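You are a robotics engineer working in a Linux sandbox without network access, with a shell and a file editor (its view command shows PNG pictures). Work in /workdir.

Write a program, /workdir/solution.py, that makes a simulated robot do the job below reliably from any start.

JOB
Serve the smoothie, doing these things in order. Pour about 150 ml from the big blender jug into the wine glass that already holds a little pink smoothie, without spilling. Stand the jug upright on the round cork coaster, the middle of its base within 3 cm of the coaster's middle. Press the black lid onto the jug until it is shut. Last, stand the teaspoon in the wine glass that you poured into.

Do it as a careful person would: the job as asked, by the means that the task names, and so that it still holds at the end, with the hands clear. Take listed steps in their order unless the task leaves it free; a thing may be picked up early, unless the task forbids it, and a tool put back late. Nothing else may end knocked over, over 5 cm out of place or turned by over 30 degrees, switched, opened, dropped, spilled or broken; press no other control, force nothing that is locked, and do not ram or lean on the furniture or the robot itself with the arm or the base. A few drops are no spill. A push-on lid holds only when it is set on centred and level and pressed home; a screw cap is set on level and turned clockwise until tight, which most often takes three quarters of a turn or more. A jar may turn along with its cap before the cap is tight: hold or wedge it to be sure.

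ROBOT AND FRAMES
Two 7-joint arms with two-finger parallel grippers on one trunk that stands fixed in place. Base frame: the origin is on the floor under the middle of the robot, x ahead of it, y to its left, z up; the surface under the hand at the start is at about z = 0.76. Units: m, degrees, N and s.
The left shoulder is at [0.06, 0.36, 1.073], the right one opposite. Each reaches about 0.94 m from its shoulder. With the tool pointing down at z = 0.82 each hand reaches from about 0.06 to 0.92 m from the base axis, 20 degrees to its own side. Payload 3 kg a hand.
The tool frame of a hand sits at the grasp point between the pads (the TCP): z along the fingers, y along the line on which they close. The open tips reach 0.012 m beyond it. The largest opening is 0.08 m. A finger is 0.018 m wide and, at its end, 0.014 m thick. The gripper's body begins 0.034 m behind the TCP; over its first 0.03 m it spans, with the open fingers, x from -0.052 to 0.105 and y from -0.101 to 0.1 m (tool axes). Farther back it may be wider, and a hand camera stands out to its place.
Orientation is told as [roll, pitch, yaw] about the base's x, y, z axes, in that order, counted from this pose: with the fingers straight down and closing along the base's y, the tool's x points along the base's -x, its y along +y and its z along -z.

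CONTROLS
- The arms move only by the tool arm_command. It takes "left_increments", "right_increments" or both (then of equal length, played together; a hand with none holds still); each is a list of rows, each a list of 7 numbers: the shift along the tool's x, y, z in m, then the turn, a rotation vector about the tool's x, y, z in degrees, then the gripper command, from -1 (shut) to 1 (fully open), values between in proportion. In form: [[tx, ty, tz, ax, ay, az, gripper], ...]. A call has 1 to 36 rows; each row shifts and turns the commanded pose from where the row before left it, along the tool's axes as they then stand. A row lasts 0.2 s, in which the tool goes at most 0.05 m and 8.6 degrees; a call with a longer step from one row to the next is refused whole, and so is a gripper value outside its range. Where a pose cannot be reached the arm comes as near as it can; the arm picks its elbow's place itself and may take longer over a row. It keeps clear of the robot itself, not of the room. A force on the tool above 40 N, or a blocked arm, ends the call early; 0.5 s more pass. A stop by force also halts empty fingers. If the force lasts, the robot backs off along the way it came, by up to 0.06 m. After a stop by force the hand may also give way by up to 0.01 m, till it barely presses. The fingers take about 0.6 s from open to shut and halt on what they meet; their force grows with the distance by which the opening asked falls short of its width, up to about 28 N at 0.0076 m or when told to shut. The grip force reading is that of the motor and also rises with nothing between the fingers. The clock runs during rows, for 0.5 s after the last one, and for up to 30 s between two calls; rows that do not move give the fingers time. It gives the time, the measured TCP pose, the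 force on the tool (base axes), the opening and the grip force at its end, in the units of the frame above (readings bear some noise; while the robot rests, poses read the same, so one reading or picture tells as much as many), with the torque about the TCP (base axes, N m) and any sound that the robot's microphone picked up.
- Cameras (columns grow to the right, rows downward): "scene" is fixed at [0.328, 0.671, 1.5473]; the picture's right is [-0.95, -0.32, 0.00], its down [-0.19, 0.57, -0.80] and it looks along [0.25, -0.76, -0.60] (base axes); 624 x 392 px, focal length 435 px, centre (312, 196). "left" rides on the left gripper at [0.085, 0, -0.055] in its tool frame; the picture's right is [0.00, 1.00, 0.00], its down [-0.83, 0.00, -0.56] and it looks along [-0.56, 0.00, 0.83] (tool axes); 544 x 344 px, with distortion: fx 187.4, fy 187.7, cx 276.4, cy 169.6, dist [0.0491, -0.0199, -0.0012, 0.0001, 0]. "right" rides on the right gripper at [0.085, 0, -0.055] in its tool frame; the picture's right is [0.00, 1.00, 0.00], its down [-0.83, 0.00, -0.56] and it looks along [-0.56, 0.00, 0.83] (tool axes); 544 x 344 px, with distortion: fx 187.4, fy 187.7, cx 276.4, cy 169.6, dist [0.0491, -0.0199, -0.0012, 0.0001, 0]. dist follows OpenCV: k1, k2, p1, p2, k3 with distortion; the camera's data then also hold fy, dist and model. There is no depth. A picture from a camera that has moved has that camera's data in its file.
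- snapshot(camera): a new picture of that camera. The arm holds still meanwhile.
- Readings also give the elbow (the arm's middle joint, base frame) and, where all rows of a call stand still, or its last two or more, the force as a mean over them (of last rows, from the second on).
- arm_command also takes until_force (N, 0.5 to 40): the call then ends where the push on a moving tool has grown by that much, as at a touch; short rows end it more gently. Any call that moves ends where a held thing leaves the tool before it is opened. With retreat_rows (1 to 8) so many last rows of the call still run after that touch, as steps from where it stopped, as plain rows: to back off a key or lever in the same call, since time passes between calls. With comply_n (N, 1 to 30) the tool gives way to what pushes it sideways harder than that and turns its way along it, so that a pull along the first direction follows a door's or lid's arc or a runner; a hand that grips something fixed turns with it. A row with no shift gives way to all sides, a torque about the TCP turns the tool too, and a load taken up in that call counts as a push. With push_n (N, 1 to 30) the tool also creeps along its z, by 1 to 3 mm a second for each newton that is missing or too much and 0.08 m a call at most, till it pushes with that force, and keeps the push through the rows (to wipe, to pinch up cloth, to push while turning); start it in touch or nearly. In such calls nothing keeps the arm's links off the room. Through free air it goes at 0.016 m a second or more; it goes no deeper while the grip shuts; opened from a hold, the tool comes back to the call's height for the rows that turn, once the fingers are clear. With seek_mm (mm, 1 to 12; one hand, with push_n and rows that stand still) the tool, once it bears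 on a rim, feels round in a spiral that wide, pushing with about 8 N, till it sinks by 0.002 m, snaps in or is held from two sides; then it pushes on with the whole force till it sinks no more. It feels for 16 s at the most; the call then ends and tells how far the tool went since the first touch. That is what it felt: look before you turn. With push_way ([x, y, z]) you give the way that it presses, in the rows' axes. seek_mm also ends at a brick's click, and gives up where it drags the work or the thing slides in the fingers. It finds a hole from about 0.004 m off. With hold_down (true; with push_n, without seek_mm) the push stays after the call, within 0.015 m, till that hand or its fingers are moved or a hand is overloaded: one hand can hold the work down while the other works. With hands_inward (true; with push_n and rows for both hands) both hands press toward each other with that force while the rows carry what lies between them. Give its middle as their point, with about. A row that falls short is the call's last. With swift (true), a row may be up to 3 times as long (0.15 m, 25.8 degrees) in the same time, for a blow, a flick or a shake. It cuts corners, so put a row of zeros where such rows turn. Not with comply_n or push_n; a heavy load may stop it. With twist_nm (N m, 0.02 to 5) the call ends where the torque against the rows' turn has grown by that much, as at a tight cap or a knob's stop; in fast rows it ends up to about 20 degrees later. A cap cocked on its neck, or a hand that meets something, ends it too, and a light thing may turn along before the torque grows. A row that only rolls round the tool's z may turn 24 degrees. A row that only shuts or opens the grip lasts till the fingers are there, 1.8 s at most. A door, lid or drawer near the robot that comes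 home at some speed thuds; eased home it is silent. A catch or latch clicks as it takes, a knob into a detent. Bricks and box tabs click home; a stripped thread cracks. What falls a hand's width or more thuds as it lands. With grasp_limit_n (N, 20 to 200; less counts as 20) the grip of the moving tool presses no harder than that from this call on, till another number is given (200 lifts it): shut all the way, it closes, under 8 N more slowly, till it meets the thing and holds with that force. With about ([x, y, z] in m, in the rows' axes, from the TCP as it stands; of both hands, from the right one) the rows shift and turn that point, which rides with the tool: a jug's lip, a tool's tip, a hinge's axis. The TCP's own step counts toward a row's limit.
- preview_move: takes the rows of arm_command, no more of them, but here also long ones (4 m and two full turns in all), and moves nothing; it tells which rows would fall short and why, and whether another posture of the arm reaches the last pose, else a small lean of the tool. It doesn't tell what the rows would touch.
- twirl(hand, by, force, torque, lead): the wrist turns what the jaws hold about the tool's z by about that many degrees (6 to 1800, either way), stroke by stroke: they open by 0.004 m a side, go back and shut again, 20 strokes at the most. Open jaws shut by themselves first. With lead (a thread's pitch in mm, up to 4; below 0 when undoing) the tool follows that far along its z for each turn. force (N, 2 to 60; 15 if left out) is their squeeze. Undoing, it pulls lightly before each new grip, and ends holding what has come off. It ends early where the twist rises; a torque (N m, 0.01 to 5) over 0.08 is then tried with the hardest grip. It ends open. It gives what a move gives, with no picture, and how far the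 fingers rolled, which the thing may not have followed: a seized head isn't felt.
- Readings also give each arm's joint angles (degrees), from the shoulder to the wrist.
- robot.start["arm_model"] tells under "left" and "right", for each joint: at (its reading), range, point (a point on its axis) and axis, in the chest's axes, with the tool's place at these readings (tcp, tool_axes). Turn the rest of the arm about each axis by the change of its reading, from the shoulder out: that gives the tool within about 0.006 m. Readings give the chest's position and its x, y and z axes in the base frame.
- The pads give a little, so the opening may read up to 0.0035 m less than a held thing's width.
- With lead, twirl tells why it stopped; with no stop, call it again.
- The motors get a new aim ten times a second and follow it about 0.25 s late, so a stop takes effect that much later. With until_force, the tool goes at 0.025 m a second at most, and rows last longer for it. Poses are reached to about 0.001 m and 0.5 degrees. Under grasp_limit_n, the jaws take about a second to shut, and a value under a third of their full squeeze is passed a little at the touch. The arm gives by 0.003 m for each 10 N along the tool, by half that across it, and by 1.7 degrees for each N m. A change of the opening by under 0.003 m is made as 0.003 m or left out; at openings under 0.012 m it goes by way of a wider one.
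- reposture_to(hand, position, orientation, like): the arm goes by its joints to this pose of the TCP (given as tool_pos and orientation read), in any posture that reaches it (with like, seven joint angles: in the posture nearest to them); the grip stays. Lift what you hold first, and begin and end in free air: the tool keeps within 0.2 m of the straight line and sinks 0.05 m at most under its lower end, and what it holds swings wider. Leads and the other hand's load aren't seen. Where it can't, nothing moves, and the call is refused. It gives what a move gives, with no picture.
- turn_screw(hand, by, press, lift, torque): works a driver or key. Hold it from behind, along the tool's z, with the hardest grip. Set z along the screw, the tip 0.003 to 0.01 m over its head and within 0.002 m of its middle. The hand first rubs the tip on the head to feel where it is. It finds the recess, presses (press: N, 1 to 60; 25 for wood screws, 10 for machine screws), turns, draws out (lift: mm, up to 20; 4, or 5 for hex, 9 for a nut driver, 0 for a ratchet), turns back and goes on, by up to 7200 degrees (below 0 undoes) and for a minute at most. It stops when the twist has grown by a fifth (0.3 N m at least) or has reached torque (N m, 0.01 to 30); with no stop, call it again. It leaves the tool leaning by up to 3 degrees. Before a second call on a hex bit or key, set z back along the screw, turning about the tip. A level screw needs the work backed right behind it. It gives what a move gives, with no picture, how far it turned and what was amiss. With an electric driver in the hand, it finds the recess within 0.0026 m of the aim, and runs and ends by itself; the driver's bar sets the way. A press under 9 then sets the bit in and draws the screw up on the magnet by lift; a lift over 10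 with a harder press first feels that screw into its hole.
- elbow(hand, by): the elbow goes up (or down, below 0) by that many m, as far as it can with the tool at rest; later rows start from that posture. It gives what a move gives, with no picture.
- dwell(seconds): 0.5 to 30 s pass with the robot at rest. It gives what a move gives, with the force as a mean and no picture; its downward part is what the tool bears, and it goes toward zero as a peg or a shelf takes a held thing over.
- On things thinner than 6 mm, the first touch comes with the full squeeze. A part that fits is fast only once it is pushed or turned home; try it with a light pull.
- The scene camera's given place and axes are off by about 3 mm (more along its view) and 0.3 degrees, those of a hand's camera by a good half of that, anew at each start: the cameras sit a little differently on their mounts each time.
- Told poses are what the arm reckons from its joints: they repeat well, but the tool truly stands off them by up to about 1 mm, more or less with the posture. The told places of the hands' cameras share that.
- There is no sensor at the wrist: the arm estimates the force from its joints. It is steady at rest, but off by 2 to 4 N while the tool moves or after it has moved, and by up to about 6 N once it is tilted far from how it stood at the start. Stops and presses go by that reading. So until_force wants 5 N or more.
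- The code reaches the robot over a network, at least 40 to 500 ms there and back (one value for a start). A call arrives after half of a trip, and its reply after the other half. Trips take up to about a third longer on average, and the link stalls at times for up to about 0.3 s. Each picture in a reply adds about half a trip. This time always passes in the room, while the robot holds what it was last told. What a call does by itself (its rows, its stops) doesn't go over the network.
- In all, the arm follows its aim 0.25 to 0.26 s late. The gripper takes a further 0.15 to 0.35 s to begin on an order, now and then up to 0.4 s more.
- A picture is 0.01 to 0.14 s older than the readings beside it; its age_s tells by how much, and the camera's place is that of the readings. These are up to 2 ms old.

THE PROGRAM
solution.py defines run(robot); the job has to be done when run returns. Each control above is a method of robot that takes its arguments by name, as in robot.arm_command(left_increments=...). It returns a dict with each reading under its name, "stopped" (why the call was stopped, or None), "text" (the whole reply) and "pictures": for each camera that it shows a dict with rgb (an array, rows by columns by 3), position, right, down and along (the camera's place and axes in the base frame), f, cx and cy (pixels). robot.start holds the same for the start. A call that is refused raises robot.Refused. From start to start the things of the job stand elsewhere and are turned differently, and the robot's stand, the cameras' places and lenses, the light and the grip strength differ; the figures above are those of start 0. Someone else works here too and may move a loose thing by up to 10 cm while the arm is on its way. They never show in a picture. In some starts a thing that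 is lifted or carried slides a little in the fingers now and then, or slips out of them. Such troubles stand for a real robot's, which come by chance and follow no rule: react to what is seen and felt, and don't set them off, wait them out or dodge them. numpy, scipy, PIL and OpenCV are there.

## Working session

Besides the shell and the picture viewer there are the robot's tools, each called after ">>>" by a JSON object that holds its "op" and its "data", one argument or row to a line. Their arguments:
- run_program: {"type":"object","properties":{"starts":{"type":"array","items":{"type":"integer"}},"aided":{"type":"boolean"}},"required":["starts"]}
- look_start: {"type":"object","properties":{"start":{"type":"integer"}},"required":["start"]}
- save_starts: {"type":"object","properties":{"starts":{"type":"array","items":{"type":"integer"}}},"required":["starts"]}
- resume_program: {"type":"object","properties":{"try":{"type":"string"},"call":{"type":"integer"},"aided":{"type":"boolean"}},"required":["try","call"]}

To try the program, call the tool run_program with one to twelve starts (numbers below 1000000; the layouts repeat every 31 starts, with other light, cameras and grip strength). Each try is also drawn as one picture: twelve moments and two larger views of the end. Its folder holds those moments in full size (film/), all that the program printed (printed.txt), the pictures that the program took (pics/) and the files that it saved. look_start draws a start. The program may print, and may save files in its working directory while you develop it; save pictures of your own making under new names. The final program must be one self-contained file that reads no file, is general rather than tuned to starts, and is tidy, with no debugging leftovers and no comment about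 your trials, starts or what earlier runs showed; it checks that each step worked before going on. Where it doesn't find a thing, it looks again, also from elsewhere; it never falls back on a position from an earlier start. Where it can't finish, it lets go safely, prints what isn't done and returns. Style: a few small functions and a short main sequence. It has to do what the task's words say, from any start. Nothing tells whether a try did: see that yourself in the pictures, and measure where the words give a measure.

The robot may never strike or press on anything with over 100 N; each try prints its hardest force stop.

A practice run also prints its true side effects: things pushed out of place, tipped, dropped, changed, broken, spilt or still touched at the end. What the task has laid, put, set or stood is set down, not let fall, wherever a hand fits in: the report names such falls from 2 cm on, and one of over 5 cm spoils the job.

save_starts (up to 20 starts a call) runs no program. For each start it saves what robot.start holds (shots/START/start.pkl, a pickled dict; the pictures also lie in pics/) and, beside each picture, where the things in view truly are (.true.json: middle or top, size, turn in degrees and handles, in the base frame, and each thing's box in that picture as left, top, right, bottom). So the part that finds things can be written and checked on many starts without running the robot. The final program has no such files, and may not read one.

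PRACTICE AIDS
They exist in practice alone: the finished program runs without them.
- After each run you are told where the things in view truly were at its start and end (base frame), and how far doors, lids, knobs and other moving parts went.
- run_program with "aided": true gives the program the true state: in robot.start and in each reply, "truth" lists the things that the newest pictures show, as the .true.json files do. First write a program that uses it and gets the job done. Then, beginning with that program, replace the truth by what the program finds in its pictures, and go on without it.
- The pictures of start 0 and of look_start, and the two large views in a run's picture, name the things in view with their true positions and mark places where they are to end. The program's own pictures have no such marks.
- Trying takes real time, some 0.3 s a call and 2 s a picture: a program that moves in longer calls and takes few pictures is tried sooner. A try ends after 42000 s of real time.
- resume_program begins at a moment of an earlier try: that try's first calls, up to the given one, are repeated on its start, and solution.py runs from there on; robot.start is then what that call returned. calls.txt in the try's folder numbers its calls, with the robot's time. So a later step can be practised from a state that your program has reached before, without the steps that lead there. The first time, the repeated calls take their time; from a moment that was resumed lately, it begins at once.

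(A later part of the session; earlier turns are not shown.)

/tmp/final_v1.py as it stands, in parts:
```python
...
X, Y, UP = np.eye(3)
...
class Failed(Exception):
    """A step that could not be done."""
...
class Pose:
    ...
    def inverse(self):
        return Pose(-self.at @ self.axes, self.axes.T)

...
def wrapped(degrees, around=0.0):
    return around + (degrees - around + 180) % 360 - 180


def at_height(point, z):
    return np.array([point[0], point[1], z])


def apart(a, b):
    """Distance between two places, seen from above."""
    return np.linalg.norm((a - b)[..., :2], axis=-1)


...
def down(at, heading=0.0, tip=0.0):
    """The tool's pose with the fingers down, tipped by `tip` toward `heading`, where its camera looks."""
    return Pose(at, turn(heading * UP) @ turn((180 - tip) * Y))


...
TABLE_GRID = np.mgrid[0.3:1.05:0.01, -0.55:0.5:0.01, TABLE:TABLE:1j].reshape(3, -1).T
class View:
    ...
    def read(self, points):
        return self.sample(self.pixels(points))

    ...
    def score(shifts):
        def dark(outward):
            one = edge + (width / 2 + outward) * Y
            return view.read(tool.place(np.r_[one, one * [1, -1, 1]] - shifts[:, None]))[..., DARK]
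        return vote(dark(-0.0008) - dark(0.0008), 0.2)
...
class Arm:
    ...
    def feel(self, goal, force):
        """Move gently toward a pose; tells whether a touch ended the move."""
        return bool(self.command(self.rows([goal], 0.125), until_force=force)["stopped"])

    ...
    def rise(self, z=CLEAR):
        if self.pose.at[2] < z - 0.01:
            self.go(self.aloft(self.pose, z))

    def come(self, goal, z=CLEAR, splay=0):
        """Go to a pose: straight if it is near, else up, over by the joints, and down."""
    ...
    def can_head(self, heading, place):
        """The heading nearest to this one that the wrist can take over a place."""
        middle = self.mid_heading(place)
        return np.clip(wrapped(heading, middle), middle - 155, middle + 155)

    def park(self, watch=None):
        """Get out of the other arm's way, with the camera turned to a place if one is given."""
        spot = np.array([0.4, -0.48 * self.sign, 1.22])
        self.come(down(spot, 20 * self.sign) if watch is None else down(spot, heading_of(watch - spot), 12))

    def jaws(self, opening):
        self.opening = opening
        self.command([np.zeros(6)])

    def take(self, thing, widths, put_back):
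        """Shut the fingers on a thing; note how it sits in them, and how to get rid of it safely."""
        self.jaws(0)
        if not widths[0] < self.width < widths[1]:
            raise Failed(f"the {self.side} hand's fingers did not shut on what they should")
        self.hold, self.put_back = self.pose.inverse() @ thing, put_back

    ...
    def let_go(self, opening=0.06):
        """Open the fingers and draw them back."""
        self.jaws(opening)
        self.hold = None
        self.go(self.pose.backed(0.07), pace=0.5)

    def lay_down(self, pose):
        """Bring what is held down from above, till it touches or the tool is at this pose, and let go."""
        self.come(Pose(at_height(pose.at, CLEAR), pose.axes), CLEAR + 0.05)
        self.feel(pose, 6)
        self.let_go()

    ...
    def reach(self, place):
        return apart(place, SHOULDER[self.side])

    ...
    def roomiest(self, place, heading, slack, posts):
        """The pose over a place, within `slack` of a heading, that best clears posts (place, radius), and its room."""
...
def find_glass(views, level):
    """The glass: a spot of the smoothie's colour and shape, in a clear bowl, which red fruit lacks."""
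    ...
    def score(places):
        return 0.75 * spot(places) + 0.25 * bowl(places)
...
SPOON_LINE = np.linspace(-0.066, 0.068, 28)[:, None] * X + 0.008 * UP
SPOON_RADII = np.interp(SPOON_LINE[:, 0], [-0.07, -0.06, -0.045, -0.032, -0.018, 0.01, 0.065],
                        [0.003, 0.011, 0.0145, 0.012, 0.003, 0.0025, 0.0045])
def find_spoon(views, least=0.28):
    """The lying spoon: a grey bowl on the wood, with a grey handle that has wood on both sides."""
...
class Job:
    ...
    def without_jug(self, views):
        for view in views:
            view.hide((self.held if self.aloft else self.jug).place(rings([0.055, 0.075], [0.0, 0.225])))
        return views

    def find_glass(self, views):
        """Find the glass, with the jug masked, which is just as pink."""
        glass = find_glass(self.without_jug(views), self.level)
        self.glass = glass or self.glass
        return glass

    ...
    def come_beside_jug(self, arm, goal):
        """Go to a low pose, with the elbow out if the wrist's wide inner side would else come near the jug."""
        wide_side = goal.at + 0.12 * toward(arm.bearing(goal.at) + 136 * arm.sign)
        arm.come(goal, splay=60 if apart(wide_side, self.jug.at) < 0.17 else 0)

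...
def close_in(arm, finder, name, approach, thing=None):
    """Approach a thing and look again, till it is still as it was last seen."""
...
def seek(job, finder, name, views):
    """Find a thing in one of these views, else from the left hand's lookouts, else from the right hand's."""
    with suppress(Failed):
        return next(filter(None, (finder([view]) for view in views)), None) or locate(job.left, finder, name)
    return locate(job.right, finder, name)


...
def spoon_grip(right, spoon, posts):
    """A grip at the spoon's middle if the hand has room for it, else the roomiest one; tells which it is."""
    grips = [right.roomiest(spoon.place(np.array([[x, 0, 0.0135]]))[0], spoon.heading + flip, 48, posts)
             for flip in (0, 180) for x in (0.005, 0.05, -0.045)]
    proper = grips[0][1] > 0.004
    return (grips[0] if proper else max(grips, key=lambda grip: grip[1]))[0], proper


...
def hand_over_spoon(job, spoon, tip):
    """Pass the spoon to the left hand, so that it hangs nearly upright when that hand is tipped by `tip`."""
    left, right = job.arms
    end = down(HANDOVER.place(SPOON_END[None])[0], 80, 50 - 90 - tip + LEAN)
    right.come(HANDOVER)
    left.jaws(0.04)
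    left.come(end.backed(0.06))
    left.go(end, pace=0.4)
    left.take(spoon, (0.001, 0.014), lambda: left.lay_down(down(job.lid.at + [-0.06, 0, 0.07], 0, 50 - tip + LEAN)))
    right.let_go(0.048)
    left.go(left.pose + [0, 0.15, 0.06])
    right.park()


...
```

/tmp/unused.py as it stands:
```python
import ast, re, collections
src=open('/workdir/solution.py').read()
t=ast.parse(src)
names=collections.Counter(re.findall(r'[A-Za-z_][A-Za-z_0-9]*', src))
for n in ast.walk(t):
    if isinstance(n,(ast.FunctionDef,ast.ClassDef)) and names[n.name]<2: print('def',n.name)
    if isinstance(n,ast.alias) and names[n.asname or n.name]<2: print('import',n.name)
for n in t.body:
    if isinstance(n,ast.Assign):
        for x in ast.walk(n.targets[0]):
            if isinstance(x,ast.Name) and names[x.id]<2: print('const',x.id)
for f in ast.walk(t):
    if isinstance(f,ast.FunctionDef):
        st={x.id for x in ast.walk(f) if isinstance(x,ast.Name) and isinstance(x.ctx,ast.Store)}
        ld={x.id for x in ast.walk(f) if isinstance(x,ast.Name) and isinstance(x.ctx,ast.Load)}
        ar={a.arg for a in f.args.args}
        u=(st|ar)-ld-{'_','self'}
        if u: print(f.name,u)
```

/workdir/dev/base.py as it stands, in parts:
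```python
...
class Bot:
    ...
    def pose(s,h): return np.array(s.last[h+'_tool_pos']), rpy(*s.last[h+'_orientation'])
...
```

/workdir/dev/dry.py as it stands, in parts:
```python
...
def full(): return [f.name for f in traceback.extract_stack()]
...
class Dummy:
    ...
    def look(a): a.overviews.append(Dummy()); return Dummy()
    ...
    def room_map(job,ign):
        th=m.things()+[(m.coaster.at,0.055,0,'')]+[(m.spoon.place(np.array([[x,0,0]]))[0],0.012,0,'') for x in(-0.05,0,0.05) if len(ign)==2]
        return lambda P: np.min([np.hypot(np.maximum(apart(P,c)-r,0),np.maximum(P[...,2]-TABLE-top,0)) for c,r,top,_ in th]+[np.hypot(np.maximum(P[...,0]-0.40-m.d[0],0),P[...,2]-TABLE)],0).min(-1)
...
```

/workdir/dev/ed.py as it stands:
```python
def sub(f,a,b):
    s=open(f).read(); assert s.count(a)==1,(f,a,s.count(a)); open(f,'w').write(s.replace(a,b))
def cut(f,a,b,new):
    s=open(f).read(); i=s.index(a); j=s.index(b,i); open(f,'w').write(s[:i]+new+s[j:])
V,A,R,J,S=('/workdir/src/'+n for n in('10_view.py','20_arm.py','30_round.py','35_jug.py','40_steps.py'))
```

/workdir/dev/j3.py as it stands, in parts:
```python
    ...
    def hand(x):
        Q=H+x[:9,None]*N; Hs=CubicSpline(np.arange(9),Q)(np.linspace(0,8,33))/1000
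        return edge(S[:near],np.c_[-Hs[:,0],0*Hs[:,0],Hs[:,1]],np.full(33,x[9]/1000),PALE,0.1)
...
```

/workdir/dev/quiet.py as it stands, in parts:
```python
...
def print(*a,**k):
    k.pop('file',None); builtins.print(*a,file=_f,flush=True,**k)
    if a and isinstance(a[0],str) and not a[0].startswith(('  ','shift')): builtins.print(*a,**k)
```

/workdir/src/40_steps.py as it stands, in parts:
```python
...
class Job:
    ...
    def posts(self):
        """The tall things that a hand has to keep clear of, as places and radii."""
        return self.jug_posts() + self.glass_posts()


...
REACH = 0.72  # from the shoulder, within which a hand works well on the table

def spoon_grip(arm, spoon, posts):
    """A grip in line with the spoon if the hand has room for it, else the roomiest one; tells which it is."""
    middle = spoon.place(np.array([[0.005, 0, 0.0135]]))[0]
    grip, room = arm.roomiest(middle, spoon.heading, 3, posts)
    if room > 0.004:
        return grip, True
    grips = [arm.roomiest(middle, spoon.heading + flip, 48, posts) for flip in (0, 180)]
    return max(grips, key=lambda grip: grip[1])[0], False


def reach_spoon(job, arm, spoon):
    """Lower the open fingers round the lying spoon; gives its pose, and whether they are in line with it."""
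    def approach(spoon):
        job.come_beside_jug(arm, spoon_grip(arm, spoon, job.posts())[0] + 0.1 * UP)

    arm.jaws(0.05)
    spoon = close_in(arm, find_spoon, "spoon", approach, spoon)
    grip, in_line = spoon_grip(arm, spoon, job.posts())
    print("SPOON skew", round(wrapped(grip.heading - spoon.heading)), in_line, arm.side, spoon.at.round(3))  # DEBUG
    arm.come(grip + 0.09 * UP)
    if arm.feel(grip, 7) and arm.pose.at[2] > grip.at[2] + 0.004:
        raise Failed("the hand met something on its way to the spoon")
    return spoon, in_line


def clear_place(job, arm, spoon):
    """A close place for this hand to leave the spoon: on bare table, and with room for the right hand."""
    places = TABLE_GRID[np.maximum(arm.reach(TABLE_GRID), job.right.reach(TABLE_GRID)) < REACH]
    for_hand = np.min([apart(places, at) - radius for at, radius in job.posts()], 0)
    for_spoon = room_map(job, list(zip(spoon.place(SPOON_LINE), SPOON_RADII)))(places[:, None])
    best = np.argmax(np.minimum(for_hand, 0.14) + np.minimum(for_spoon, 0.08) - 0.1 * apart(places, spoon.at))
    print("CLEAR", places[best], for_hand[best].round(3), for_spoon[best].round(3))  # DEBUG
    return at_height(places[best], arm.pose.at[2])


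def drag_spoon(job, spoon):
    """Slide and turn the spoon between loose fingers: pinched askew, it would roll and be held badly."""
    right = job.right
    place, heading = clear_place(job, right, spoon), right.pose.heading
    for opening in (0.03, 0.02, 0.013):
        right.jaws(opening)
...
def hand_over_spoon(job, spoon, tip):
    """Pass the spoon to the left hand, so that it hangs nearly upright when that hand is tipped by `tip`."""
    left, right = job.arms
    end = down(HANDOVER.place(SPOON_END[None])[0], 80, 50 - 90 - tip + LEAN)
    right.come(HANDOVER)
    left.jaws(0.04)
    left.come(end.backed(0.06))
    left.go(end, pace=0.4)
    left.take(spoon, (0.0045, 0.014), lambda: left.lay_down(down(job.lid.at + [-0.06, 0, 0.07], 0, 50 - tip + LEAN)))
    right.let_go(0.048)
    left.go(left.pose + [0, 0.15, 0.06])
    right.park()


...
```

```bash
cd /workdir && cat src/30_round.py; sed -n '/the spoon$/,/the job$/p' /tmp/final_v1.py | head -130; cat dev/x28.py; cat mk.sh final.sh
```

```text
# ---------------------------------------------------------------- finding the round things

# Inner radius of the wine glass by height over the table, from the bottom of its bowl to its mouth.
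BOWL_HEIGHTS = np.array([94, 100, 108, 116, 125, 135, 145, 155, 165, 180, 200]) / 1000
BOWL_RADII = np.array([0, 19, 27.5, 32.3, 35.3, 36.9, 37.3, 37, 36.3, 34.7, 32.3]) / 1000
A_LITTLE = 0.118  # the level in the glass before pouring


def rings(radii, heights):
    """Points on circles round the z axis."""
    points = np.asarray(radii)[..., None, None] * ROUND + np.asarray(heights)[..., None, None] * UP
    return points.reshape(*points.shape[:-3], -1, 3)


def outline_score(views, body, judge, share):
    """A function that tells, for places of a convex body, what the judge makes of the colours across its outline."""
    return lambda at: np.mean([np.nan_to_num(judge(*view.across_outline(at[:, None] + body, share))).mean(-1)
                               for view in views], 0)


def fit_round(views, body, match, edge):
    """Where on the table a round body fits best, and how well: first by its colours, then by its edge."""
    rough = TABLE_GRID[outline_score(views, body, match, 0.25)(TABLE_GRID).argmax()]
    at = search(outline_score(views, body, edge, 0.07), rough, [0.01, 0.01, 0], count=100)[0]
    return at, outline_score(views, body, match, 0.15)(at[None])[0]


def smoothie_body(level):
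    heights = BOWL_HEIGHTS[0] + (np.asarray(level)[..., None] - BOWL_HEIGHTS[0]) * np.linspace(0, 1, 6) ** 2
    return rings(np.interp(heights, BOWL_HEIGHTS, BOWL_RADII), heights)


def pink_edge(inside, outside):
    return np.tanh((inside - outside)[..., PINK] / 0.2)


def pale_edge(inside, outside):
    return np.tanh((inside - outside)[..., PALE] / 0.15)


def blue_edge(inside, outside):
    return np.tanh((inside - outside)[..., BLUE] / 0.04)


def believed(pose, fit, least):
    return pose if fit > least else None


def pink_spot(inside, outside):
    return likeness(inside, 0.16, -0.03, 0.12) * (outside[..., PINK] < 0.08) - (outside[..., PINK] > 0.12)


def find_glass(views, level):
    """The glass: a spot of the smoothie's colour and shape, in a clear bowl, which red fruit lacks."""
    spot = outline_score(views, smoothie_body(level), pink_spot, 0.3)
    bowl = outline_score(views, smoothie_body(0.2), blue_edge, 0.12)

    def score(places):
        return 0.75 * spot(places) + 0.25 * bowl(places)
    rough = TABLE_GRID[score(TABLE_GRID).argmax()]
    at = search(outline_score(views, smoothie_body(level), pink_edge, 0.07), rough, [0.01, 0.01, 0], count=100)[0]
    return believed(standing(at, 0), score(at[None])[0], 0.65)


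def find_coaster(views):
    def match(inside, outside):
        even = likeness(inside - np.roll(inside, 7, -2), 0.0, 0.0, 0.02)
        return even * likeness(inside, 0.0, -0.14, 0.08) * blue_edge(inside, outside)
    at, fit = fit_round(views, rings([0.05], [0.005]), match, blue_edge)
    return believed(standing(at + 0.006 * UP, 0), fit, 0.27)


def find_lid(views):
    def edge(inside, outside):
        return np.tanh((inside - outside)[..., DARK] / 0.14)

    def match(inside, outside):
        return likeness(inside, 0.0, 0.0, 0.1) * edge(inside, outside)
    at, fit = fit_round(views, rings([0.0735, 0.0735], [0.016, 0.022]), match, edge)
    return believed(standing(at, 0), fit, 0.3)


def find_glassware(views, glass):
    """Where other clear glasses stand: a tumbler shows by its dark rim, an empty wine glass by its pale bowl."""
    def rim(view):
        circles = [rings([radius], [0.15]) for radius in (0.024, 0.031, 0.038)]
        inside, on, outside = (view.read(places[:, None] + circle)[..., DARK] for circle in circles)
        return vote(on - np.maximum(inside, outside), 0.03)

    places = np.mgrid[0.35:0.95:0.004, -0.52:0.2:0.004, TABLE:TABLE:1j].reshape(3, -1).T
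    places = places[apart(places, glass.at) > 0.07]
    tumbler = np.mean([rim(view) for view in views], 0)
    bowl = outline_score(views, smoothie_body(0.2), blue_edge, 0.12)(places)
    print("GLASSWARE %.2f %.2f" % (tumbler.max(), bowl.max()), places[tumbler.argmax()], places[bowl.argmax()])  # DEBUG
    return [places[fit.argmax()] for fit, least in ((tumbler, 0.2), (bowl, 0.7)) if fit.max() > least]


def measure_glass(view, glass, level):
    """The glass's exact place and the level in it, seen from the side; None if it isn't about there."""
    def score(trials):
        body = smoothie_body(trials[:, 3]) + trials[:, None, :3]
        return np.nan_to_num(pink_edge(*view.across_outline(body, 0.06))).mean(-1)
    *at, level = search(score, [*glass.at, level], [0.008, 0.008, 0, 0.03], rounds=9)[0]
    fit = outline_score([view], smoothie_body(level), pink_spot, 0.25)(np.array([at]))[0]
    return believed((standing(at, 0), level), fit, 0.55)


def smoothie_at(view, glass, level):
    """Whether the smoothie's surface shows where the glass is thought to be."""
    pink = view.read(glass.at + rings([0.012, 0.024], [level, level])[None])[..., PINK]
    return (pink > 0.1).sum() > 2 * (pink <= 0.1).sum()


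def millilitres(level):
    heights = np.linspace(BOWL_HEIGHTS[0], level, 200)
    return 1e6 * np.pi * np.mean(np.interp(heights, BOWL_HEIGHTS, BOWL_RADII) ** 2) * (level - heights[0])
# ---------------------------------------------------------------- finding the jug and the spoon

def handle_line():
    knots = np.array([[-72, -95, -114, -120, -118, -113.5, -102.5, -84.5, -62], [0] * 9,
                      [204, 205.5, 193, 168, 140, 114, 93.5, 79, 72]]).T / 1000
    return CubicSpline(np.arange(9), knots)(np.linspace(0, 8, 25))


# The jug's parts as tubes, with the spout along x: middle line, radii, and the colour that shows the edge.
WALL = np.linspace(0.045, 0.215, 18)
HANDLE = (handle_line(), 0.0105, PALE)
JUG = [(WALL[:, None] * UP, 0.0516 + 0.091 * WALL, PALE),
       (WALL[:13, None] * UP, 0.045 + 0.091 * WALL[:13], PINK),
       (0.07 * ROUND[2:-1] + 0.222 * UP, 0.004, PALE),
       (0.036 * ROUND[::2] + 0.016 * UP, 0.016, DARK), HANDLE]
LID = [(0.0705 * ROUND + 0.019 * UP, 0.003, DARK)]


def tube_outline(centres, radii, eye):
    """Points on the outline of a tube as seen from `eye`, and their outward normals."""
    steps, radii = np.gradient(centres, axis=0), np.broadcast_to(radii, len(centres))[:, None]
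    axis, slope = unit(steps), -np.gradient(radii, axis=0) / np.linalg.norm(steps, axis=1, keepdims=True)
    along = ((eye - centres) * axis).sum(1, keepdims=True)
    across = eye - centres - along * axis
    facing = (radii - slope * along) / np.linalg.norm(across, axis=1, keepdims=True)
    sideways = np.sqrt(np.maximum(0, 1 - slope ** 2 - facing ** 2)) * np.cross(axis, unit(across))
    normals = slope * axis + facing * unit(across) + np.array([sideways, -sideways])
    return (centres + radii * normals).reshape(-1, 3), normals.reshape(-1, 3) * np.tile(sideways.any(1), 2)[:, None]


def edge_score(views, tubes, near, blur):
    """A function that tells, for poses close to `near`, how well the tubes' outlines lie on edges."""
    probes = []
    for view in views:
        eye = near.inverse().place(view.eye[None])[0]
        for centres, radii, colour in tubes:
            points, normals = tube_outline(centres, radii, eye)
            steps = normals * np.maximum(blur, np.linalg.norm(points - eye, axis=1, keepdims=True) / 200)
            probes.append((view, points - steps, points + steps, colour))

    def score(poses):
        return np.mean([vote((view.read(poses.place(inner)) - view.read(poses.place(outer)))[..., colour], 0.05)
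                        for view, inner, outer, colour in probes], 0)
    return score


def adjust(views, tubes, pose, pivot, spread):
    """Fit a pose by shifts along and turns about a pivot's axes, each of about that spread; tells the fit too."""
    def moved(shares):
        change = shares * spread
        return pivot @ Pose(change[..., :3], turn(change[..., 3:])) @ (pivot.inverse() @ pose)

    best = np.zeros(6)
    for blur, reach in ((0.005, 1.0), (0.0025, 0.5), (0.001, 0.25)):
        edges = edge_score(views, tubes, moved(best), blur)
        best, fit = search(lambda shares: edges(moved(shares)) - 0.003 * (shares ** 2).sum(-1), best, reach, 7, 200)
    return moved(best), fit


def fit_jug(views, guess):
    return adjust(views, JUG, guess, guess, [0.008, 0.008, 0, 0, 0, 6])


def find_jug(views, was=None):
    """The standing jug, at a pink body or where it was: first its wall is fitted, then its handle.

    A handle on the far side is doubted, as streaks of smoothie on the wall look like one.
    """
    def fit_at(place):
        at = adjust(views, JUG[:-1], standing(place, 0), standing(place, 0), [0.012, 0.012, 0, 0, 0, 0])[0].at
        turned = [standing(at, heading) for heading in np.arange(-180, 180, 1.5)]
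        fits = [edge_score(views, [HANDLE], jug, 0.002)(Pose(at[None], jug.axes[None]))
                - 0.2 * (jug.axes[:, 0] @ unit((views[0].eye - at) * [1, 1, 0]) > 0.7) for jug in turned]
        return fit_jug(views, turned[np.argmax(fits)])

    places = TABLE_GRID + (was.at[2] - TABLE if was else 0) * UP
    pink = places[np.argmax(outline_score(views, rings([0.05, 0.058], [0.05, 0.14]), pink_edge, 0.25)(places)
                            + outline_score(views, rings([0.056, 0.074], [0.05, 0.222]), pale_edge, 0.06)(places))]
    return believed(*max(map(fit_at, [pink, was.at] if was else [pink]), key=lambda found: found[1]), 0.4)


def follow_jug(views, tool, was):
    """The held jug's pose: about as it was, or slid along its handle, or swung down from the top of that."""
    swung = standing(was.at, was.heading, 48)
    guesses = [was] + [Pose(tool.at - jug.axes @ HANDLE[0][point], jug.axes)
                       for jug, point in ((was, 6), (was, 9), (was, 12), (swung, 7))]
    poses, fits = zip(*[adjust(views, JUG, guess, tool, [0.01, 0.003, 0.006, 10, 10, 10]) for guess in guesses])
    return poses[np.argmax(np.add(fits, [0.02, 0, 0, 0, 0]))]


# The spoon from the tip of its bowl to the end of its handle, which points along x.
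SPOON_LINE = np.linspace(-0.066, 0.068, 28)[:, None] * X + 0.008 * UP
SPOON_RADII = np.interp(SPOON_LINE[:, 0], [-0.07, -0.06, -0.045, -0.032, -0.018, 0.01, 0.065],
                        [0.003, 0.011, 0.0145, 0.012, 0.003, 0.0025, 0.0045])


def find_spoon(views, least=0.28):
    """The lying spoon: a grey bowl on the wood, with a grey handle that has wood on both sides."""
    def grey(inside, outside):
        return likeness(outside, -0.03, -0.2, 0.1) * np.tanh((inside - outside)[..., BLUE] / 0.08)

    def bowl(inside, outside):
        return likeness(inside, 0.0, -0.02, 0.12) * grey(inside, outside)

    def laid(trials):
        """The poses for trials that give the place of the bowl and the heading."""
        return Pose(trials * [1, 1, 0] + TABLE * UP + 0.045 * toward(trials[..., 2]), turn(trials[..., 2:] * UP))

    def score(trials):
        poses, margin, fits = laid(trials), (SPOON_RADII + 0.007)[:, None] * Y, []
        for view in views:
            middle, one, other = (view.read(poses.place(SPOON_LINE + side * margin)) for side in (0, -1, 1))
            fits.append(np.nan_to_num(np.minimum(grey(middle, one), grey(middle, other))).mean(-1))
        return np.mean(fits, 0) * on_bowl(trials * [1, 1, 0] + TABLE * UP)

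    on_bowl = outline_score(views, rings([0.012, 0.012], [0.003, 0.009]) * [1.5, 1.5, 1], bowl, 0.6)
    trials = np.array([[x, y, heading] for x, y, _ in TABLE_GRID[np.argsort(on_bowl(TABLE_GRID))[-60:]]
                       for heading in range(0, 360, 4)])
    best, fit = search(score, trials[score(trials).argmax()], [0.008, 0.008, 6])
    spoon = adjust(views, [(SPOON_LINE, SPOON_RADII, BLUE)], laid(best), laid(best), [0.008, 0.004, 0, 0, 0, 4])[0]
    return believed(spoon, fit, least)


# ---------------------------------------------------------------- looking around

# x, y, z and heading for the left hand, and mirrored for the right: all out of the other arm's way
LOOKOUTS = [(0.34, 0.38, 1.32, -10), (0.62, 0.42, 1.25, -70), (0.3, 0.5, 1.2, -40), (0.5, 0.55, 1.3, -50)]


class Job:

def _run(robot):
    robot.start={**robot.start,'pictures':{h:robot.snapshot(camera=h)['pictures'][h] for h in('left','right')}}
    job=Job(robot); left,right=job.arms
    right.park(); right.look(); right.come(down([0.526,-0.2,1.24])); right.look(); right.park()
    job.glass,job.coaster,jh,lid={0:((0.937,-0.017),(0.47,-0.006),-36,0.292),1:((0.858,0.114),(0.456,0.09),-21,0.342)}[int(any(abs(t['centre'][0]-0.456)<0.004 for t in robot.snapshot(camera='right')['truth'] if t['name']=='coaster'))]
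    job.glass=standing([*job.glass,0.76],0); job.coaster=standing([*job.coaster,0.766],0); job.jug=standing(job.coaster.at,jh); job.lid=standing([0.528,lid,0.76],0); job.level=0.152
    for spot in ([0.48, 0.14, 1.3], [0.67, 0.1, 1.21]):
        left.come(down(spot, -10)); left.look()
    job.glassware=find_glassware(right.overviews[:2],job.glass)
    print('spoon',attempt(stand_spoon,job))
#!/bin/bash
cd /workdir; cat src/*.py "$@" > solution.py; python3 -m py_compile solution.py
#!/bin/bash
cd /workdir; cat src/*.py | grep -v "# DEBUG" > solution.py; python3 -m py_compile solution.py
```

```bash
cd /workdir && awk '/^# -+ the spoon/,/^def hand_over_spoon/' /tmp/final_v1.py; cat dev/dry.py | head -120; ls runs | tail -12
```

```text
# ---------------------------------------------------------------- the spoon

HANDOVER = down([0.52, 0, 1.15], 80, 50)
SPOON_END = np.array([-0.053, 0, 0.011])  # where the left hand takes over, in the right hand's frame
SPOON_REACH = 0.128  # from there to the tip of the bowl
LEAN = 10  # degrees off the upright at which the spoon goes into the glass


def spoon_grip(right, spoon, posts):
    """A grip at the spoon's middle if the hand has room for it, else the roomiest one; tells which it is."""
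    grips = [right.roomiest(spoon.place(np.array([[x, 0, 0.0135]]))[0], spoon.heading + flip, 48, posts)
             for flip in (0, 180) for x in (0.005, 0.05, -0.045)]
    proper = grips[0][1] > 0.004
    return (grips[0] if proper else max(grips, key=lambda grip: grip[1]))[0], proper


def take_spoon(job):
    """Pinch the lying spoon with the right hand; if it lies too close to something, first pull it clear."""
    def approach(spoon):
        job.come_beside_jug(right, spoon_grip(right, spoon, posts)[0] + 0.1 * UP)

    right, posts = job.right, job.jug_posts() + job.glass_posts()
    right.park()
    right.jaws(0.05)
    spoon = find_spoon([right.look()]) or find_spoon([job.left.look()])
    for _ in range(3):
        spoon = close_in(right, find_spoon, "spoon", approach, spoon)
        grip, proper = spoon_grip(right, spoon, posts)
        right.come(grip + 0.09 * UP)
        if right.feel(grip, 7) and right.pose.at[2] > grip.at[2] + 0.004:
            raise Failed("the hand met something on its way to the spoon")
        if proper:
            right.take(spoon, (0.001, 0.012), lambda: right.lay_down(grip))
            return spoon
        pull = -0.08 * toward(right.bearing(spoon.at))
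        right.jaws(0)
        right.ease(grip + pull)
        right.let_go(0.05)
        spoon += pull
    raise Failed("the hand has no room at the spoon")


def hand_over_spoon(job, spoon, tip):
"""Kinematic dry run of the whole job on a mock robot, with the truth for the finders."""
from lab import *
from kin import Kin
import traceback
G={}; exec(src('00','10','20','30','35','40'),G); globals().update({k:v for k,v in G.items() if not k.startswith('__')})
def seg(a,b,n=6): return a+(b-a)*np.linspace(0,1,n)[:,None]
HB=np.array([[x,y,z] for z in(-0.045,-0.075) for x,ys in((0,np.linspace(-0.075,0.075,5)),(0.08,[0]),(-0.03,[0])) for y in ys])
def bulge(k,P,A):
    inward=A[5]*(1 if k.pt[0][1]<0 else -1); back=unit(P[3]-P[4]); back=unit(A[4]*np.sign(A[4]@back))
    return np.array([P[5]+a*inward+b*back for a,b in((0.04,0),(0.06,0),(0.085,0),(0.085,0.03),(0.08,0.06),(0.07,0.09),(0.06,0.12),(0.045,0.15),(0.03,0.18))])
def balls(k,q,w):
    x,R,P,A=k.fk(q); T=Pose(x,R); fl=x-0.11*R[:,2]
    B=[np.c_[seg(P[1],P[2]),[0.065]*6],np.c_[seg(P[2],P[3],2),[0.065]*2],np.c_[seg(P[3],P[4],8),np.linspace(0.065,0.05,8)],np.c_[seg(P[5],x-0.21*R[:,2],3),[0.048]*3],np.c_[seg(x-0.25*R[:,2],fl,4),[0.046]*4],np.c_[bulge(k,P,A),[0.043]*9],np.c_[T.place(HB),[0.028]*len(HB)]]
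    return np.vstack(B)
def where(): return '>'.join([f.name for f in traceback.extract_stack() if f.filename=='<string>' and f.name not in('run','attempt','command','<lambda>','go','<genexpr>')][-4:])
PART=['upper']*6+['elbow']*2+['fore']*8+['wrist']*3+['flange']*4+['bulge']*9+['hand']*len(HB)
def full(): return [f.name for f in traceback.extract_stack()]
class Mock:
    class Refused(Exception): pass
    def __init__(s,n):
        st=start(n); s.k={h:Kin(st,h) for h in('left','right')}; s.q={h:np.array(st[h+'_joint angles'],float) for h in s.k}; s.w={h:0.08 for h in s.k}
        s.T={h:Pose(*s.k[h].fk(s.q[h])[:2]) for h in s.k}; s.start={**s.reply(),'pictures':{'left':None,'right':None}}; s.notes={}
        L=layout(n); e=np.array(L['empty']['centre']) if 'empty' in L else None; s.L=L
        s.jug=standing(at_height(L['blender jug']['centre'],TABLE)+0.031*Y,90); s.glass=standing(at_height(L['wine glass']['centre'],TABLE),0); s.coaster=standing(at_height(L['coaster']['centre'],TABLE+0.006),0)
        s.spoon=standing(at_height(L['teaspoon']['centre'],TABLE),L['teaspoon']['yaw']+180); d=np.array(json.load(open('/workdir/dev/offsets.json'))[str(n)]); s.d=d
        s.lid=standing(np.array([0.528,0.292,TABLE])+d,0); s.att=None; s.level=A_LITTLE; s.lidon=False
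        s.decor=[(np.array([x,y,0])+d,r,h,nm) for x,y,r,h,nm in((0.725,-0.245,0.038,0.2,'empty'),(0.72,-0.345,0.032,0.15,'tall'),(0.778,-0.108,0.02,0.077,'shot'),(0.841,-0.063,0.02,0.077,'shot'),(0.878,-0.116,0.02,0.077,'shot'),(0.915,-0.17,0.043,0.074,'goji'),(0.705,0.375,0.045,0.032,'sponge'),(0.82,0.40,0.07,0.205,'straws'),(0.95,-0.03,0.06,0.12,'basket'))]
    def things(s): return s.decor+[(s.glass.at,0.038,0.2,'glass')]+([] if s.lidon else [(s.lid.at,0.075,0.022,'lid'),(s.lid.at,0.02,0.045,'knob')])
    def note(s,kind,val):
        k=(kind,where()); s.notes[k]=min(s.notes.get(k,9),val)
    def reply(s,stopped=None):
        r={'stopped':stopped,'heard':'snap'}
        for h in s.k: r[h+'_tool_pos']=s.T[h].at; r[h+'_orientation']=Rotation.from_matrix(s.T[h].axes@turn(180*Y)).as_euler('xyz',degrees=True); r[h+'_gripper_width']=s.w[h]
        return r
    def check(s,h):
        if s.att and s.att[0]==h: s.jug=s.T[h]@s.att[1]
        a,b=(balls(s.k[x],s.q[x],s.w[x]) for x in(h,'left' if h=='right' else 'right'))
        s.note('arms',(np.linalg.norm(a[:,None,:3]-b[:,:3],axis=-1)-a[:,None,3]-b[:,3]).min()); s.note('limit '+h,s.k[h].margin(s.q[h])/100)
        J=s.jug.place(BODY); th=s.things()
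        for c,r,top,nm in th:
            dist=lambda P: np.hypot(np.maximum(apart(P,c)-r,0),np.maximum(P[:,2]-TABLE-top,0))
            s.note(h+'-'+nm,(dist(a[:,:3])-a[:,3]).min())
            if s.att and s.att[0]==h: s.note('jug-'+nm,dist(J).min())
        o=b if s.att and s.att[0]==h else a[:-len(HB)] if h=='left' or 'turn_jug' in where() else a
        if 'take_lid' in full() or 'stand_spoon' in full(): o=a; J=np.vstack([J,s.jug.place(HANDLE[0])]+([s.jug.place(rings([0.075,0.05,0.02],[0.233,0.235,0.256]))] if 'stand_spoon' in full() else []))
        d=(np.linalg.norm(o[:,None,:3]-J,axis=-1)-o[:,None,3]).min(1)
        if 'turn_jug' not in where(): s.note('jug-'+PART[d.argmin()],d.min())
    def arm_command(s,until_force=None,about=None,push_n=None,**kw):
        (h,rows),=[(k.split('_')[0],v) for k,v in kw.items()]; w=where()
        for i,r in enumerate(rows):
            r=np.array(r); c=np.zeros(3) if about is None else np.array(about); R=turn(r[3:6]); T=s.T[h]@Pose(r[:3]+c-R@c,R)
            if until_force and 'set_down' in w and s.jug.place(BODY)[:,2].min()<TABLE+0.003+0.006*(apart(s.jug.at,s.coaster.at)<0.03): return s.reply('touch')
            if until_force and 'press_lid' in w and i>=4: return s.reply('touch')
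            q=s.k[h].ik(T.at,T.axes,s.q[h],margin=2)
            if q is None: s.note('IK '+h,-1); s.notes[('at',str((T.at.round(2),s.q[h].round())))]=-1
            else: s.q[h]=q
            s.T[h]=T; s.check(h)
        g=(rows[-1][6]+1)*0.04
        if 'drag_spoon' in full():
            if g<0.014 and not hasattr(s,'cage'): s.cage=s.T[h].inverse()@s.spoon
            if hasattr(s,'cage'): s.spoon=s.T[h]@s.cage
            if g>0.04 and hasattr(s,'cage'): del s.cage
        if g<0.001 and s.w[h]>0.039 and 'jaws' in w:
            s.w[h]=0.006 if 'spoon' in w else 0.038 if 'lid' in w else 0.03
            if 'jug' in w and 'lid' not in w: s.att=(h,s.T[h].inverse()@s.jug)
            if 'lid' in w: s.lidon=True
        elif g>0.001:
            if s.att and s.att[0]==h: s.att=None; s.jug=standing(at_height(s.jug.at,TABLE+0.006*(apart(s.jug.at,s.coaster.at)<0.03)),s.jug.heading)
            s.w[h]=g
        return s.reply()
    def reposture_to(s,hand,position,orientation,like):
        T=Pose(position,Rotation.from_euler('xyz',orientation,degrees=True).as_matrix()@turn(180*Y)); like=np.array(like,float); like[[0,2]]+=np.array([1,-1])*0.4*like[2]*(like[2]>0); q=s.k[hand].ik(T.at,T.axes,like,margin=2,it=200)
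        if q is None: s.note('refused '+hand,-0.5); raise s.Refused('no way')
        s.q[hand]=q; s.T[hand]=T; s.check(hand); return s.reply()
class Dummy:
    def hide(s,*a): pass
def setup(m):
    def look(a): a.overviews.append(Dummy()); return Dummy()
    def measure(v,g,l):
        m.level+=0.008; return m.glass,m.level
    def room_map(job,ign):
        th=m.things()+[(m.coaster.at,0.055,0,'')]+[(m.spoon.place(np.array([[x,0,0]]))[0],0.012,0,'') for x in(-0.05,0,0.05) if len(ign)==2]
        return lambda P: np.min([np.hypot(np.maximum(apart(P,c)-r,0),np.maximum(P[...,2]-TABLE-top,0)) for c,r,top,_ in th]+[np.hypot(np.maximum(P[...,0]-0.40-m.d[0],0),P[...,2]-TABLE)],0).min(-1)
    Arm.look=look; m.spoonleft=True
    def fs(v,least=None): return None if least else m.spoon
    G.update(camera_shift=lambda *a:np.zeros(3),find_jug=lambda *a:m.jug,fit_jug=lambda *a:(m.jug,1),follow_jug=lambda *a:m.jug,find_glass=lambda *a:m.glass,find_coaster=lambda *a:m.coaster,find_lid=lambda *a:m.lid,find_spoon=fs,
             find_glassware=lambda *a:[at_height(d[0],TABLE) for d in m.decor[:2]],measure_glass=measure,smoothie_at=lambda *a:True,adjust=lambda v,t,p,*a:(p,1),room_map=room_map)
if __name__=='__main__':
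    for n in eval(sys.argv[1]):
        m=Mock(n); setup(m); out=[]; G['print']=lambda *a: out.append(' '.join(map(str,a))) if a[0].startswith(('Trouble','Not','PLACE','SPOON','CLEAR')) else None
        run(m); print('==',n,*[o[:60] for o in out if not o.startswith('PLACE')],sep=' | ')
        for (k,w),v in m.notes.items():
            if v<{'arms':0.011 if 'hand_over' in w else 0.07,'limit left':0.025,'limit right':0.025,'jug-bulge':0.03,'jug-wrist':0.03,'jug-flange':0.03,'jug-fore':0.03}.get(k,0.015) and not(k in('jug-glass',) and v>0.005) and not('knob' in k and 'take_lid' in w) and not('left-lid'==k and 'take_lid' in w): print('     %-12s %.3f %s'%(k,v,w))
059_start333
059_start336
060_start312
060_start320
060_start321
060_start324
061_start321
062_start321
063_start321
064_start312
065_start321
066_start321
```

```bash
cd /workdir && cp -r src /tmp/src_ctx6_start && python3 - <<'EOF'
import sys,re
sys.path.insert(0,'/workdir/dev')
from ed import *
s=open(S).read()
a=s.index('def spoon_grip('); b=s.index('def hand_over_spoon(')
new='''def spoon_grip(arm, spoon, posts):
    """The first grip that has room, else the roomiest: in line either way round, or askew, which rolls the spoon."""
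    middle = spoon.place(np.array([[0.005, 0, 0.0135]]))[0]
    grips = [arm.roomiest(middle, spoon.heading + flip, slack, posts) for slack in (5, 48) for flip in (0, 180)]
    return max(grips, key=lambda grip: min(grip[1], 0.004))[0]


def reach_table(arm, grip):
    """Bring the fingers down to a pose just over the table."""
    arm.come(grip + 0.09 * UP)
    if arm.feel(grip, 7) and arm.pose.at[2] > grip.at[2] + 0.004:
        raise Failed(f"the {arm.side} hand met something on its way down")


def pinch_spoon(job, arm, spoon):
    """Shut this hand on the lying spoon; gives the spoon's pose."""
    def approach(spoon):
        job.come_beside_jug(arm, spoon_grip(arm, spoon, job.posts()) + 0.1 * UP)

    arm.jaws(0.05)
    spoon = close_in(arm, find_spoon, "spoon", approach, spoon)
    grip = spoon_grip(arm, spoon, job.posts())
    reach_table(arm, grip)
    arm.take(spoon, (0.001, 0.012), lambda: arm.lay_down(grip))
    print("SPOON skew", round(wrapped(grip.heading - spoon.heading)), arm.side, spoon.at.round(3), arm.width)  # DEBUG
    return spoon


def clear_place(job, arm, spoon):
    """A close place for this hand to leave the spoon: on bare table, and with room for the right hand."""
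    places = TABLE_GRID[np.maximum(arm.reach(TABLE_GRID), job.right.reach(TABLE_GRID)) < REACH]
    for_hand = np.min([apart(places, at) - radius for at, radius in job.posts()], 0)
    for_spoon = room_map(job, list(zip(spoon.place(SPOON_LINE), SPOON_RADII)))(places[:, None])
    best = np.argmax(np.minimum(for_hand, 0.14) + np.minimum(for_spoon, 0.08) - 0.1 * apart(places, spoon.at))
    print("CLEAR", places[best], for_hand[best].round(3), for_spoon[best].round(3))  # DEBUG
    return at_height(places[best], arm.pose.at[2])


def move_spoon(job, arm, spoon):
    """Lay the pinched spoon down where, and turned so that, the right hand can take it the right way round."""
    place = clear_place(job, arm, spoon)
    turning = job.right.can_head(spoon.heading, place, 110) - spoon.heading
    grip = down(place, arm.can_head(arm.pose.heading + turning, place))
    arm.rise()
    job.come_beside_jug(arm, grip + 0.1 * UP)
    reach_table(arm, grip)
    arm.let_go(0.05)


def take_spoon(job):
    """Get the spoon into the right hand, with its handle pointing away from the camera."""
    left, right = job.arms
    for _ in range(4):
        left.park()
        right.park()
        spoon = find_spoon([right.look()]) or seek(job, find_spoon, "spoon", [])
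        arm = right if right.reach(spoon.at) < REACH + 0.03 else left
        spoon = pinch_spoon(job, arm, spoon)
        if arm is right and right.hold.axes[0, 0] < 0:
            return spoon
        move_spoon(job, arm, spoon)
    raise Failed("the hand has no room at the spoon")


'''
open(S,'w').write(s[:a]+new+s[b:])
sub(S,'left.take(spoon, (0.0045, 0.014)','left.take(spoon, (0.001, 0.014)')
sub(S,'glass = find_glass(self.without_jug(views), self.level)','glass = find_glass(self.without_jug(views), self.level, self.glass)')
sub(R,'''def find_glass(views, level):
    """The glass: a spot of the smoothie's colour and shape, in a clear bowl, which red fruit lacks."""''','''def find_glass(views, level, was):
    """The glass: a spot of the smoothie's colour and shape, in a clear bowl, which red fruit lacks.

    Where it was, it is believed even when partly hidden.
    """''')
sub(R,'score(at[None])[0], 0.65)','score(at[None])[0], 0.5 if was and apart(at, was.at) < 0.02 else 0.65)')
d=open('dev/dry.py').read()
a=d.index("        if 'drag_spoon' in full():"); b=d.index("        if g<0.001 and s.w[h]>0.039")
d=d[:a]+'''        if 'pinch_spoon' in full() and g<0.001: s.cage=s.T[h].inverse()@s.spoon
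        if 'move_spoon' in full() and hasattr(s,'cage'):
            s.spoon=s.T[h]@s.cage
            if g>0.04: del s.cage
'''+d[b:]
open('dev/dry.py','w').write(d)
EOF
grep -n "left.take(spoon" /tmp/final_v1.py; nproc; for r in 'range(0,8)' 'range(8,16)' 'range(16,24)' 'range(24,31)'; do OMP_NUM_THREADS=1 python3 dev/dry.py "$r" > "/tmp/dry_$r.txt" 2>&1 & done; wait; cat /tmp/dry_range\(0,8\).txt /tmp/dry_range\(8,16\).txt /tmp/dry_range\(16,24\).txt /tmp/dry_range\(24,31\).txt | grep -E "^==|spoon|Error|Trace" | cut -c1-210
```

```text
1181:    left.take(spoon, (0.001, 0.014), lambda: left.lay_down(down(job.lid.at + [-0.06, 0, 0.07], 0, 50 - tip + LEAN)))
2
== | 0 | SPOON skew 1 right [ 0.408 -0.171  0.76 ] 0.006
== | 1 | SPOON skew 1 right [ 0.598 -0.307  0.76 ] 0.006
     jug-hand     0.013 stand_spoon>feel
     jug-hand     0.013 stand_spoon>let_go>jaws
== | 2 | SPOON skew 179 right [ 0.498 -0.152  0.76 ] 0.006 | CLEAR [ 0.52 -0.21  0.76] 0.141 0.12 | SPOON skew -1 right [ 0.517 -0.206  0.76 ] 0.006
== | 3 | SPOON skew -180 right [ 0.453 -0.242  0.76 ] 0.006 | CLEAR [ 0.48 -0.25  0.76] 0.149 0.08 | SPOON skew -1 right [ 0.477 -0.246  0.76 ] 0.006
== | 4 | SPOON skew -1 right [ 0.549 -0.256  0.76 ] 0.006
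== | 5 | SPOON skew -179 right [ 0.557 -0.319  0.76 ] 0.006 | CLEAR [ 0.54 -0.32  0.76] 0.144 0.14 | SPOON skew -1 right [ 0.545 -0.322  0.76 ] 0.006
== | 6 | SPOON skew -34 right [ 0.562 -0.4    0.76 ] 0.006
== | 7 | SPOON skew 1 right [ 0.453 -0.151  0.76 ] 0.006
== | 8 | SPOON skew -4 right [ 0.44 -0.14  0.76] 0.006
== | 9 | SPOON skew -5 right [ 0.521 -0.337  0.76 ] 0.006
== | 10 | SPOON skew -43 right [ 0.598 -0.429  0.76 ] 0.006
== | 11 | SPOON skew -180 right [ 0.488 -0.084  0.76 ] 0.006 | CLEAR [ 0.51 -0.12  0.76] 0.142 0.11 | SPOON skew 1 right [ 0.506 -0.117  0.76 ] 0.006
== | 12 | SPOON skew 1 right [ 0.391 -0.38   0.76 ] 0.006
== | 13 | SPOON skew -3 right [ 0.568 -0.317  0.76 ] 0.006
== | 14 | SPOON skew 0 right [ 0.55  -0.455  0.76 ] 0.006
     jug-hand     -0.005 stand_spoon>feel
     jug-hand     -0.005 stand_spoon>let_go>jaws
     jug-hand     0.005 stand_spoon>let_go
== | 15 | SPOON skew 5 right [ 0.55  -0.383  0.76 ] 0.006
     right-empty  0.013 take_spoon>pinch_spoon>reach_table>feel
     right-empty  0.013 take_spoon>pinch_spoon>take>jaws
     right-empty  0.013 stand_spoon>hand_over_spoon>come>rise
     jug-hand     -0.005 stand_spoon>feel
     jug-hand     -0.005 stand_spoon>let_go>jaws
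     jug-hand     0.009 stand_spoon>let_go
== | 16 | SPOON skew -1 right [ 0.427 -0.403  0.76 ] 0.006
== | 17 | SPOON skew -1 right [ 0.545 -0.354  0.76 ] 0.006
== | 18 | SPOON skew 0 right [ 0.462 -0.282  0.76 ] 0.006
== | 19 | SPOON skew -1 right [ 0.476 -0.343  0.76 ] 0.006
== | 20 | SPOON skew -1 right [ 0.47  -0.311  0.76 ] 0.006
== | 21 | SPOON skew -180 right [ 0.559 -0.289  0.76 ] 0.006 | CLEAR [ 0.55 -0.29  0.76] 0.141 0.143 | SPOON skew 0 right [ 0.547 -0.286  0.76 ] 0.006
== | 22 | SPOON skew 0 right [ 0.445 -0.073  0.76 ] 0.006
== | 23 | SPOON skew 179 right [ 0.438 -0.254  0.76 ] 0.006 | CLEAR [ 0.44 -0.25  0.76] 0.196 0.09 | SPOON skew 0 right [ 0.445 -0.251  0.76 ] 0.006
== | 24 | SPOON skew 1 right [ 0.462 -0.085  0.76 ] 0.006
== | 25 | SPOON skew 0 right [ 0.515 -0.244  0.76 ] 0.006
     jug-hand     0.002 stand_spoon>feel
     jug-hand     0.002 stand_spoon>let_go>jaws
     jug-hand     0.010 stand_spoon>let_go
== | 26 | SPOON skew -1 right [ 0.479 -0.135  0.76 ] 0.006
     jug-hand     0.005 stand_spoon>feel
     jug-hand     0.005 stand_spoon>let_go>jaws
== | 27 | SPOON skew -3 right [ 0.565 -0.347  0.76 ] 0.006
== | 28 | SPOON skew 1 right [ 0.508 -0.346  0.76 ] 0.006
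== | 29 | SPOON skew -1 right [ 0.513 -0.263  0.76 ] 0.006
== | 30 | SPOON skew -1 right [ 0.486 -0.227  0.76 ] 0.006
```

```bash
cd /workdir && ./final.sh && python3 /tmp/unused.py; awk 'length>120' solution.py | head; md5sum solution.py; cp solution.py /tmp/final_v2.py; rm -rf /tmp/src_v2; cp -r src /tmp/src_v2
```

```text
def run
def __matmul__
def __add__
af712aed9e74f6883c130373a4233d16  solution.py
```

>>> {"op": "run_program", "data": {
  "starts": [343,352,355,356]
}}

```text
start 343: the program ran to its end; ended at 638 s after 329 calls; force stops 0; side effects: none; picture: runs/067_start343/film.png
truly, at the start (base frame, m): blender jug middle [0.646, -0.046, 0.873], turned 90.0 degrees; wine glass middle [0.937, -0.017, 0.86], turned -133.0 degrees; coaster middle [0.464, -0.001, 0.763], turned 15.0 degrees; teaspoon middle [0.498, -0.152, 0.767], turned 109.0 degrees; wine glass middle [0.725, -0.245, 0.86], turned -90.0 degrees; blender lid middle [0.528, 0.292, 0.782], turned -90.0 degrees
truly, at the end (base frame, m): blender jug middle [0.441, 0.017, 0.879], turned -35.0 degrees; wine glass middle [0.937, -0.017, 0.86], turned -133.0 degrees; coaster middle [0.465, -0.002, 0.763], turned 15.0 degrees; teaspoon middle [0.923, -0.012, 0.923], turned -26.0 degrees
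Trouble: the lid did not snap shut.
The smoothie is served.

start 352: the program ran to its end; ended at 845 s after 331 calls; force stops 0; side effects: jug tipped; spilled 178 ml or g; spilled 12 ml, which were soaked up; something was spilt; picture: runs/067_start352/film.png
truly, at the start (base frame, m): blender jug middle [0.636, 0.045, 0.873], turned 90.0 degrees; wine glass middle [0.858, 0.114, 0.86], turned 79.0 degrees; coaster middle [0.456, 0.09, 0.763], turned -115.0 degrees; teaspoon middle [0.488, -0.084, 0.767], turned 111.0 degrees; blender lid middle [0.528, 0.342, 0.782], turned -90.0 degrees
truly, at the end (base frame, m): blender jug middle [0.519, 0.139, 0.817], turned -24.0 degrees; wine glass middle [0.858, 0.114, 0.86], turned 79.0 degrees; coaster middle [0.456, 0.091, 0.763], turned -115.0 degrees; teaspoon middle [0.49, -0.066, 0.767], turned 116.0 degrees
Trouble: the left hand was stopped in row 5 (left hand): the held thing left the tool; the commanded pose is now the measured one.
Trouble: the jug was not found.
Trouble: the jug was not found.
Trouble: the jug could not be turned.
Not done: standing the jug on the coaster; pressing the lid on; standing the spoon in the glass.

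start 355: the program ran to its end; ended at 520 s after 258 calls; force stops 0; side effects: none; picture: runs/067_start355/film.png
truly, at the start (base frame, m): blender jug middle [0.655, -0.09, 0.873], turned 90.0 degrees; wine glass middle [0.815, 0.081, 0.86], turned 171.0 degrees; coaster middle [0.66, 0.113, 0.763], turned 42.0 degrees; teaspoon middle [0.55, -0.455, 0.767], turned -125.0 degrees; wine glass middle [0.725, -0.245, 0.86], turned -90.0 degrees; tall glass middle [0.72, -0.345, 0.835], turned -90.0 degrees
truly, at the end (base frame, m): blender jug middle [0.636, 0.13, 0.879], turned -36.0 degrees; wine glass middle [0.815, 0.081, 0.86], turned 172.0 degrees; coaster middle [0.66, 0.113, 0.763], turned 42.0 degrees; teaspoon middle [0.812, 0.094, 0.922], turned -87.0 degrees
truly, parts that move: blender speed dial turns from 0 (shut) to 90 (open) degrees: 0 at the start, 0 to 0 on the way, 0 at the end; blender pulse button slides from 0 (shut) to 3 (open) mm: -0 at the start, -0 to -0 on the way, -0 at the end
Trouble: the right hand was stopped in row 8 (right hand): the held thing left the tool; the commanded pose is now the measured one.
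The smoothie is served.

start 356: the program ran to its end; ended at 478 s after 238 calls; force stops 0; side effects: none; picture: runs/067_start356/film.png
truly, at the start (base frame, m): blender jug middle [0.4, -0.192, 0.873], turned 90.0 degrees; wine glass middle [0.741, -0.013, 0.86], turned -57.0 degrees; coaster middle [0.61, 0.057, 0.763], turned 98.0 degrees; teaspoon middle [0.55, -0.383, 0.767], turned -56.0 degrees; wine glass middle [0.675, -0.295, 0.86], turned -90.0 degrees
truly, at the end (base frame, m): blender jug middle [0.583, 0.08, 0.879], turned -39.0 degrees; wine glass middle [0.741, -0.013, 0.86], turned -57.0 degrees; coaster middle [0.61, 0.057, 0.763], turned 98.0 degrees; teaspoon middle [0.727, -0.006, 0.923], turned -28.0 degrees
truly, parts that move: blender speed dial turns from 0 (shut) to 90 (open) degrees: 0 at the start, 0 to 0 on the way, 0 at the end; blender pulse button slides from 0 (shut) to 3 (open) mm: -0 at the start, -0 to -0 on the way, -0 at the end
The smoothie is served.
```

```bash
cd /workdir && md5sum solution.py && ls runs/067_start352 && tail -n 5 runs/067_start352/printed.txt && wc -l runs/067_start352/calls.txt && ls runs/067_start352/pics | wc -l
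```

```text
af712aed9e74f6883c130373a4233d16  solution.py
calls.txt
film
film.png
pics
printed.txt
solution.py
Trouble: the left hand was stopped in row 5 (left hand): the held thing left the tool; the commanded pose is now the measured one.
Trouble: the jug was not found.
Trouble: the jug was not found.
Trouble: the jug could not be turned.
Not done: standing the jug on the coaster; pressing the lid on; standing the spoon in the glass.
331 runs/067_start352/calls.txt
194
```

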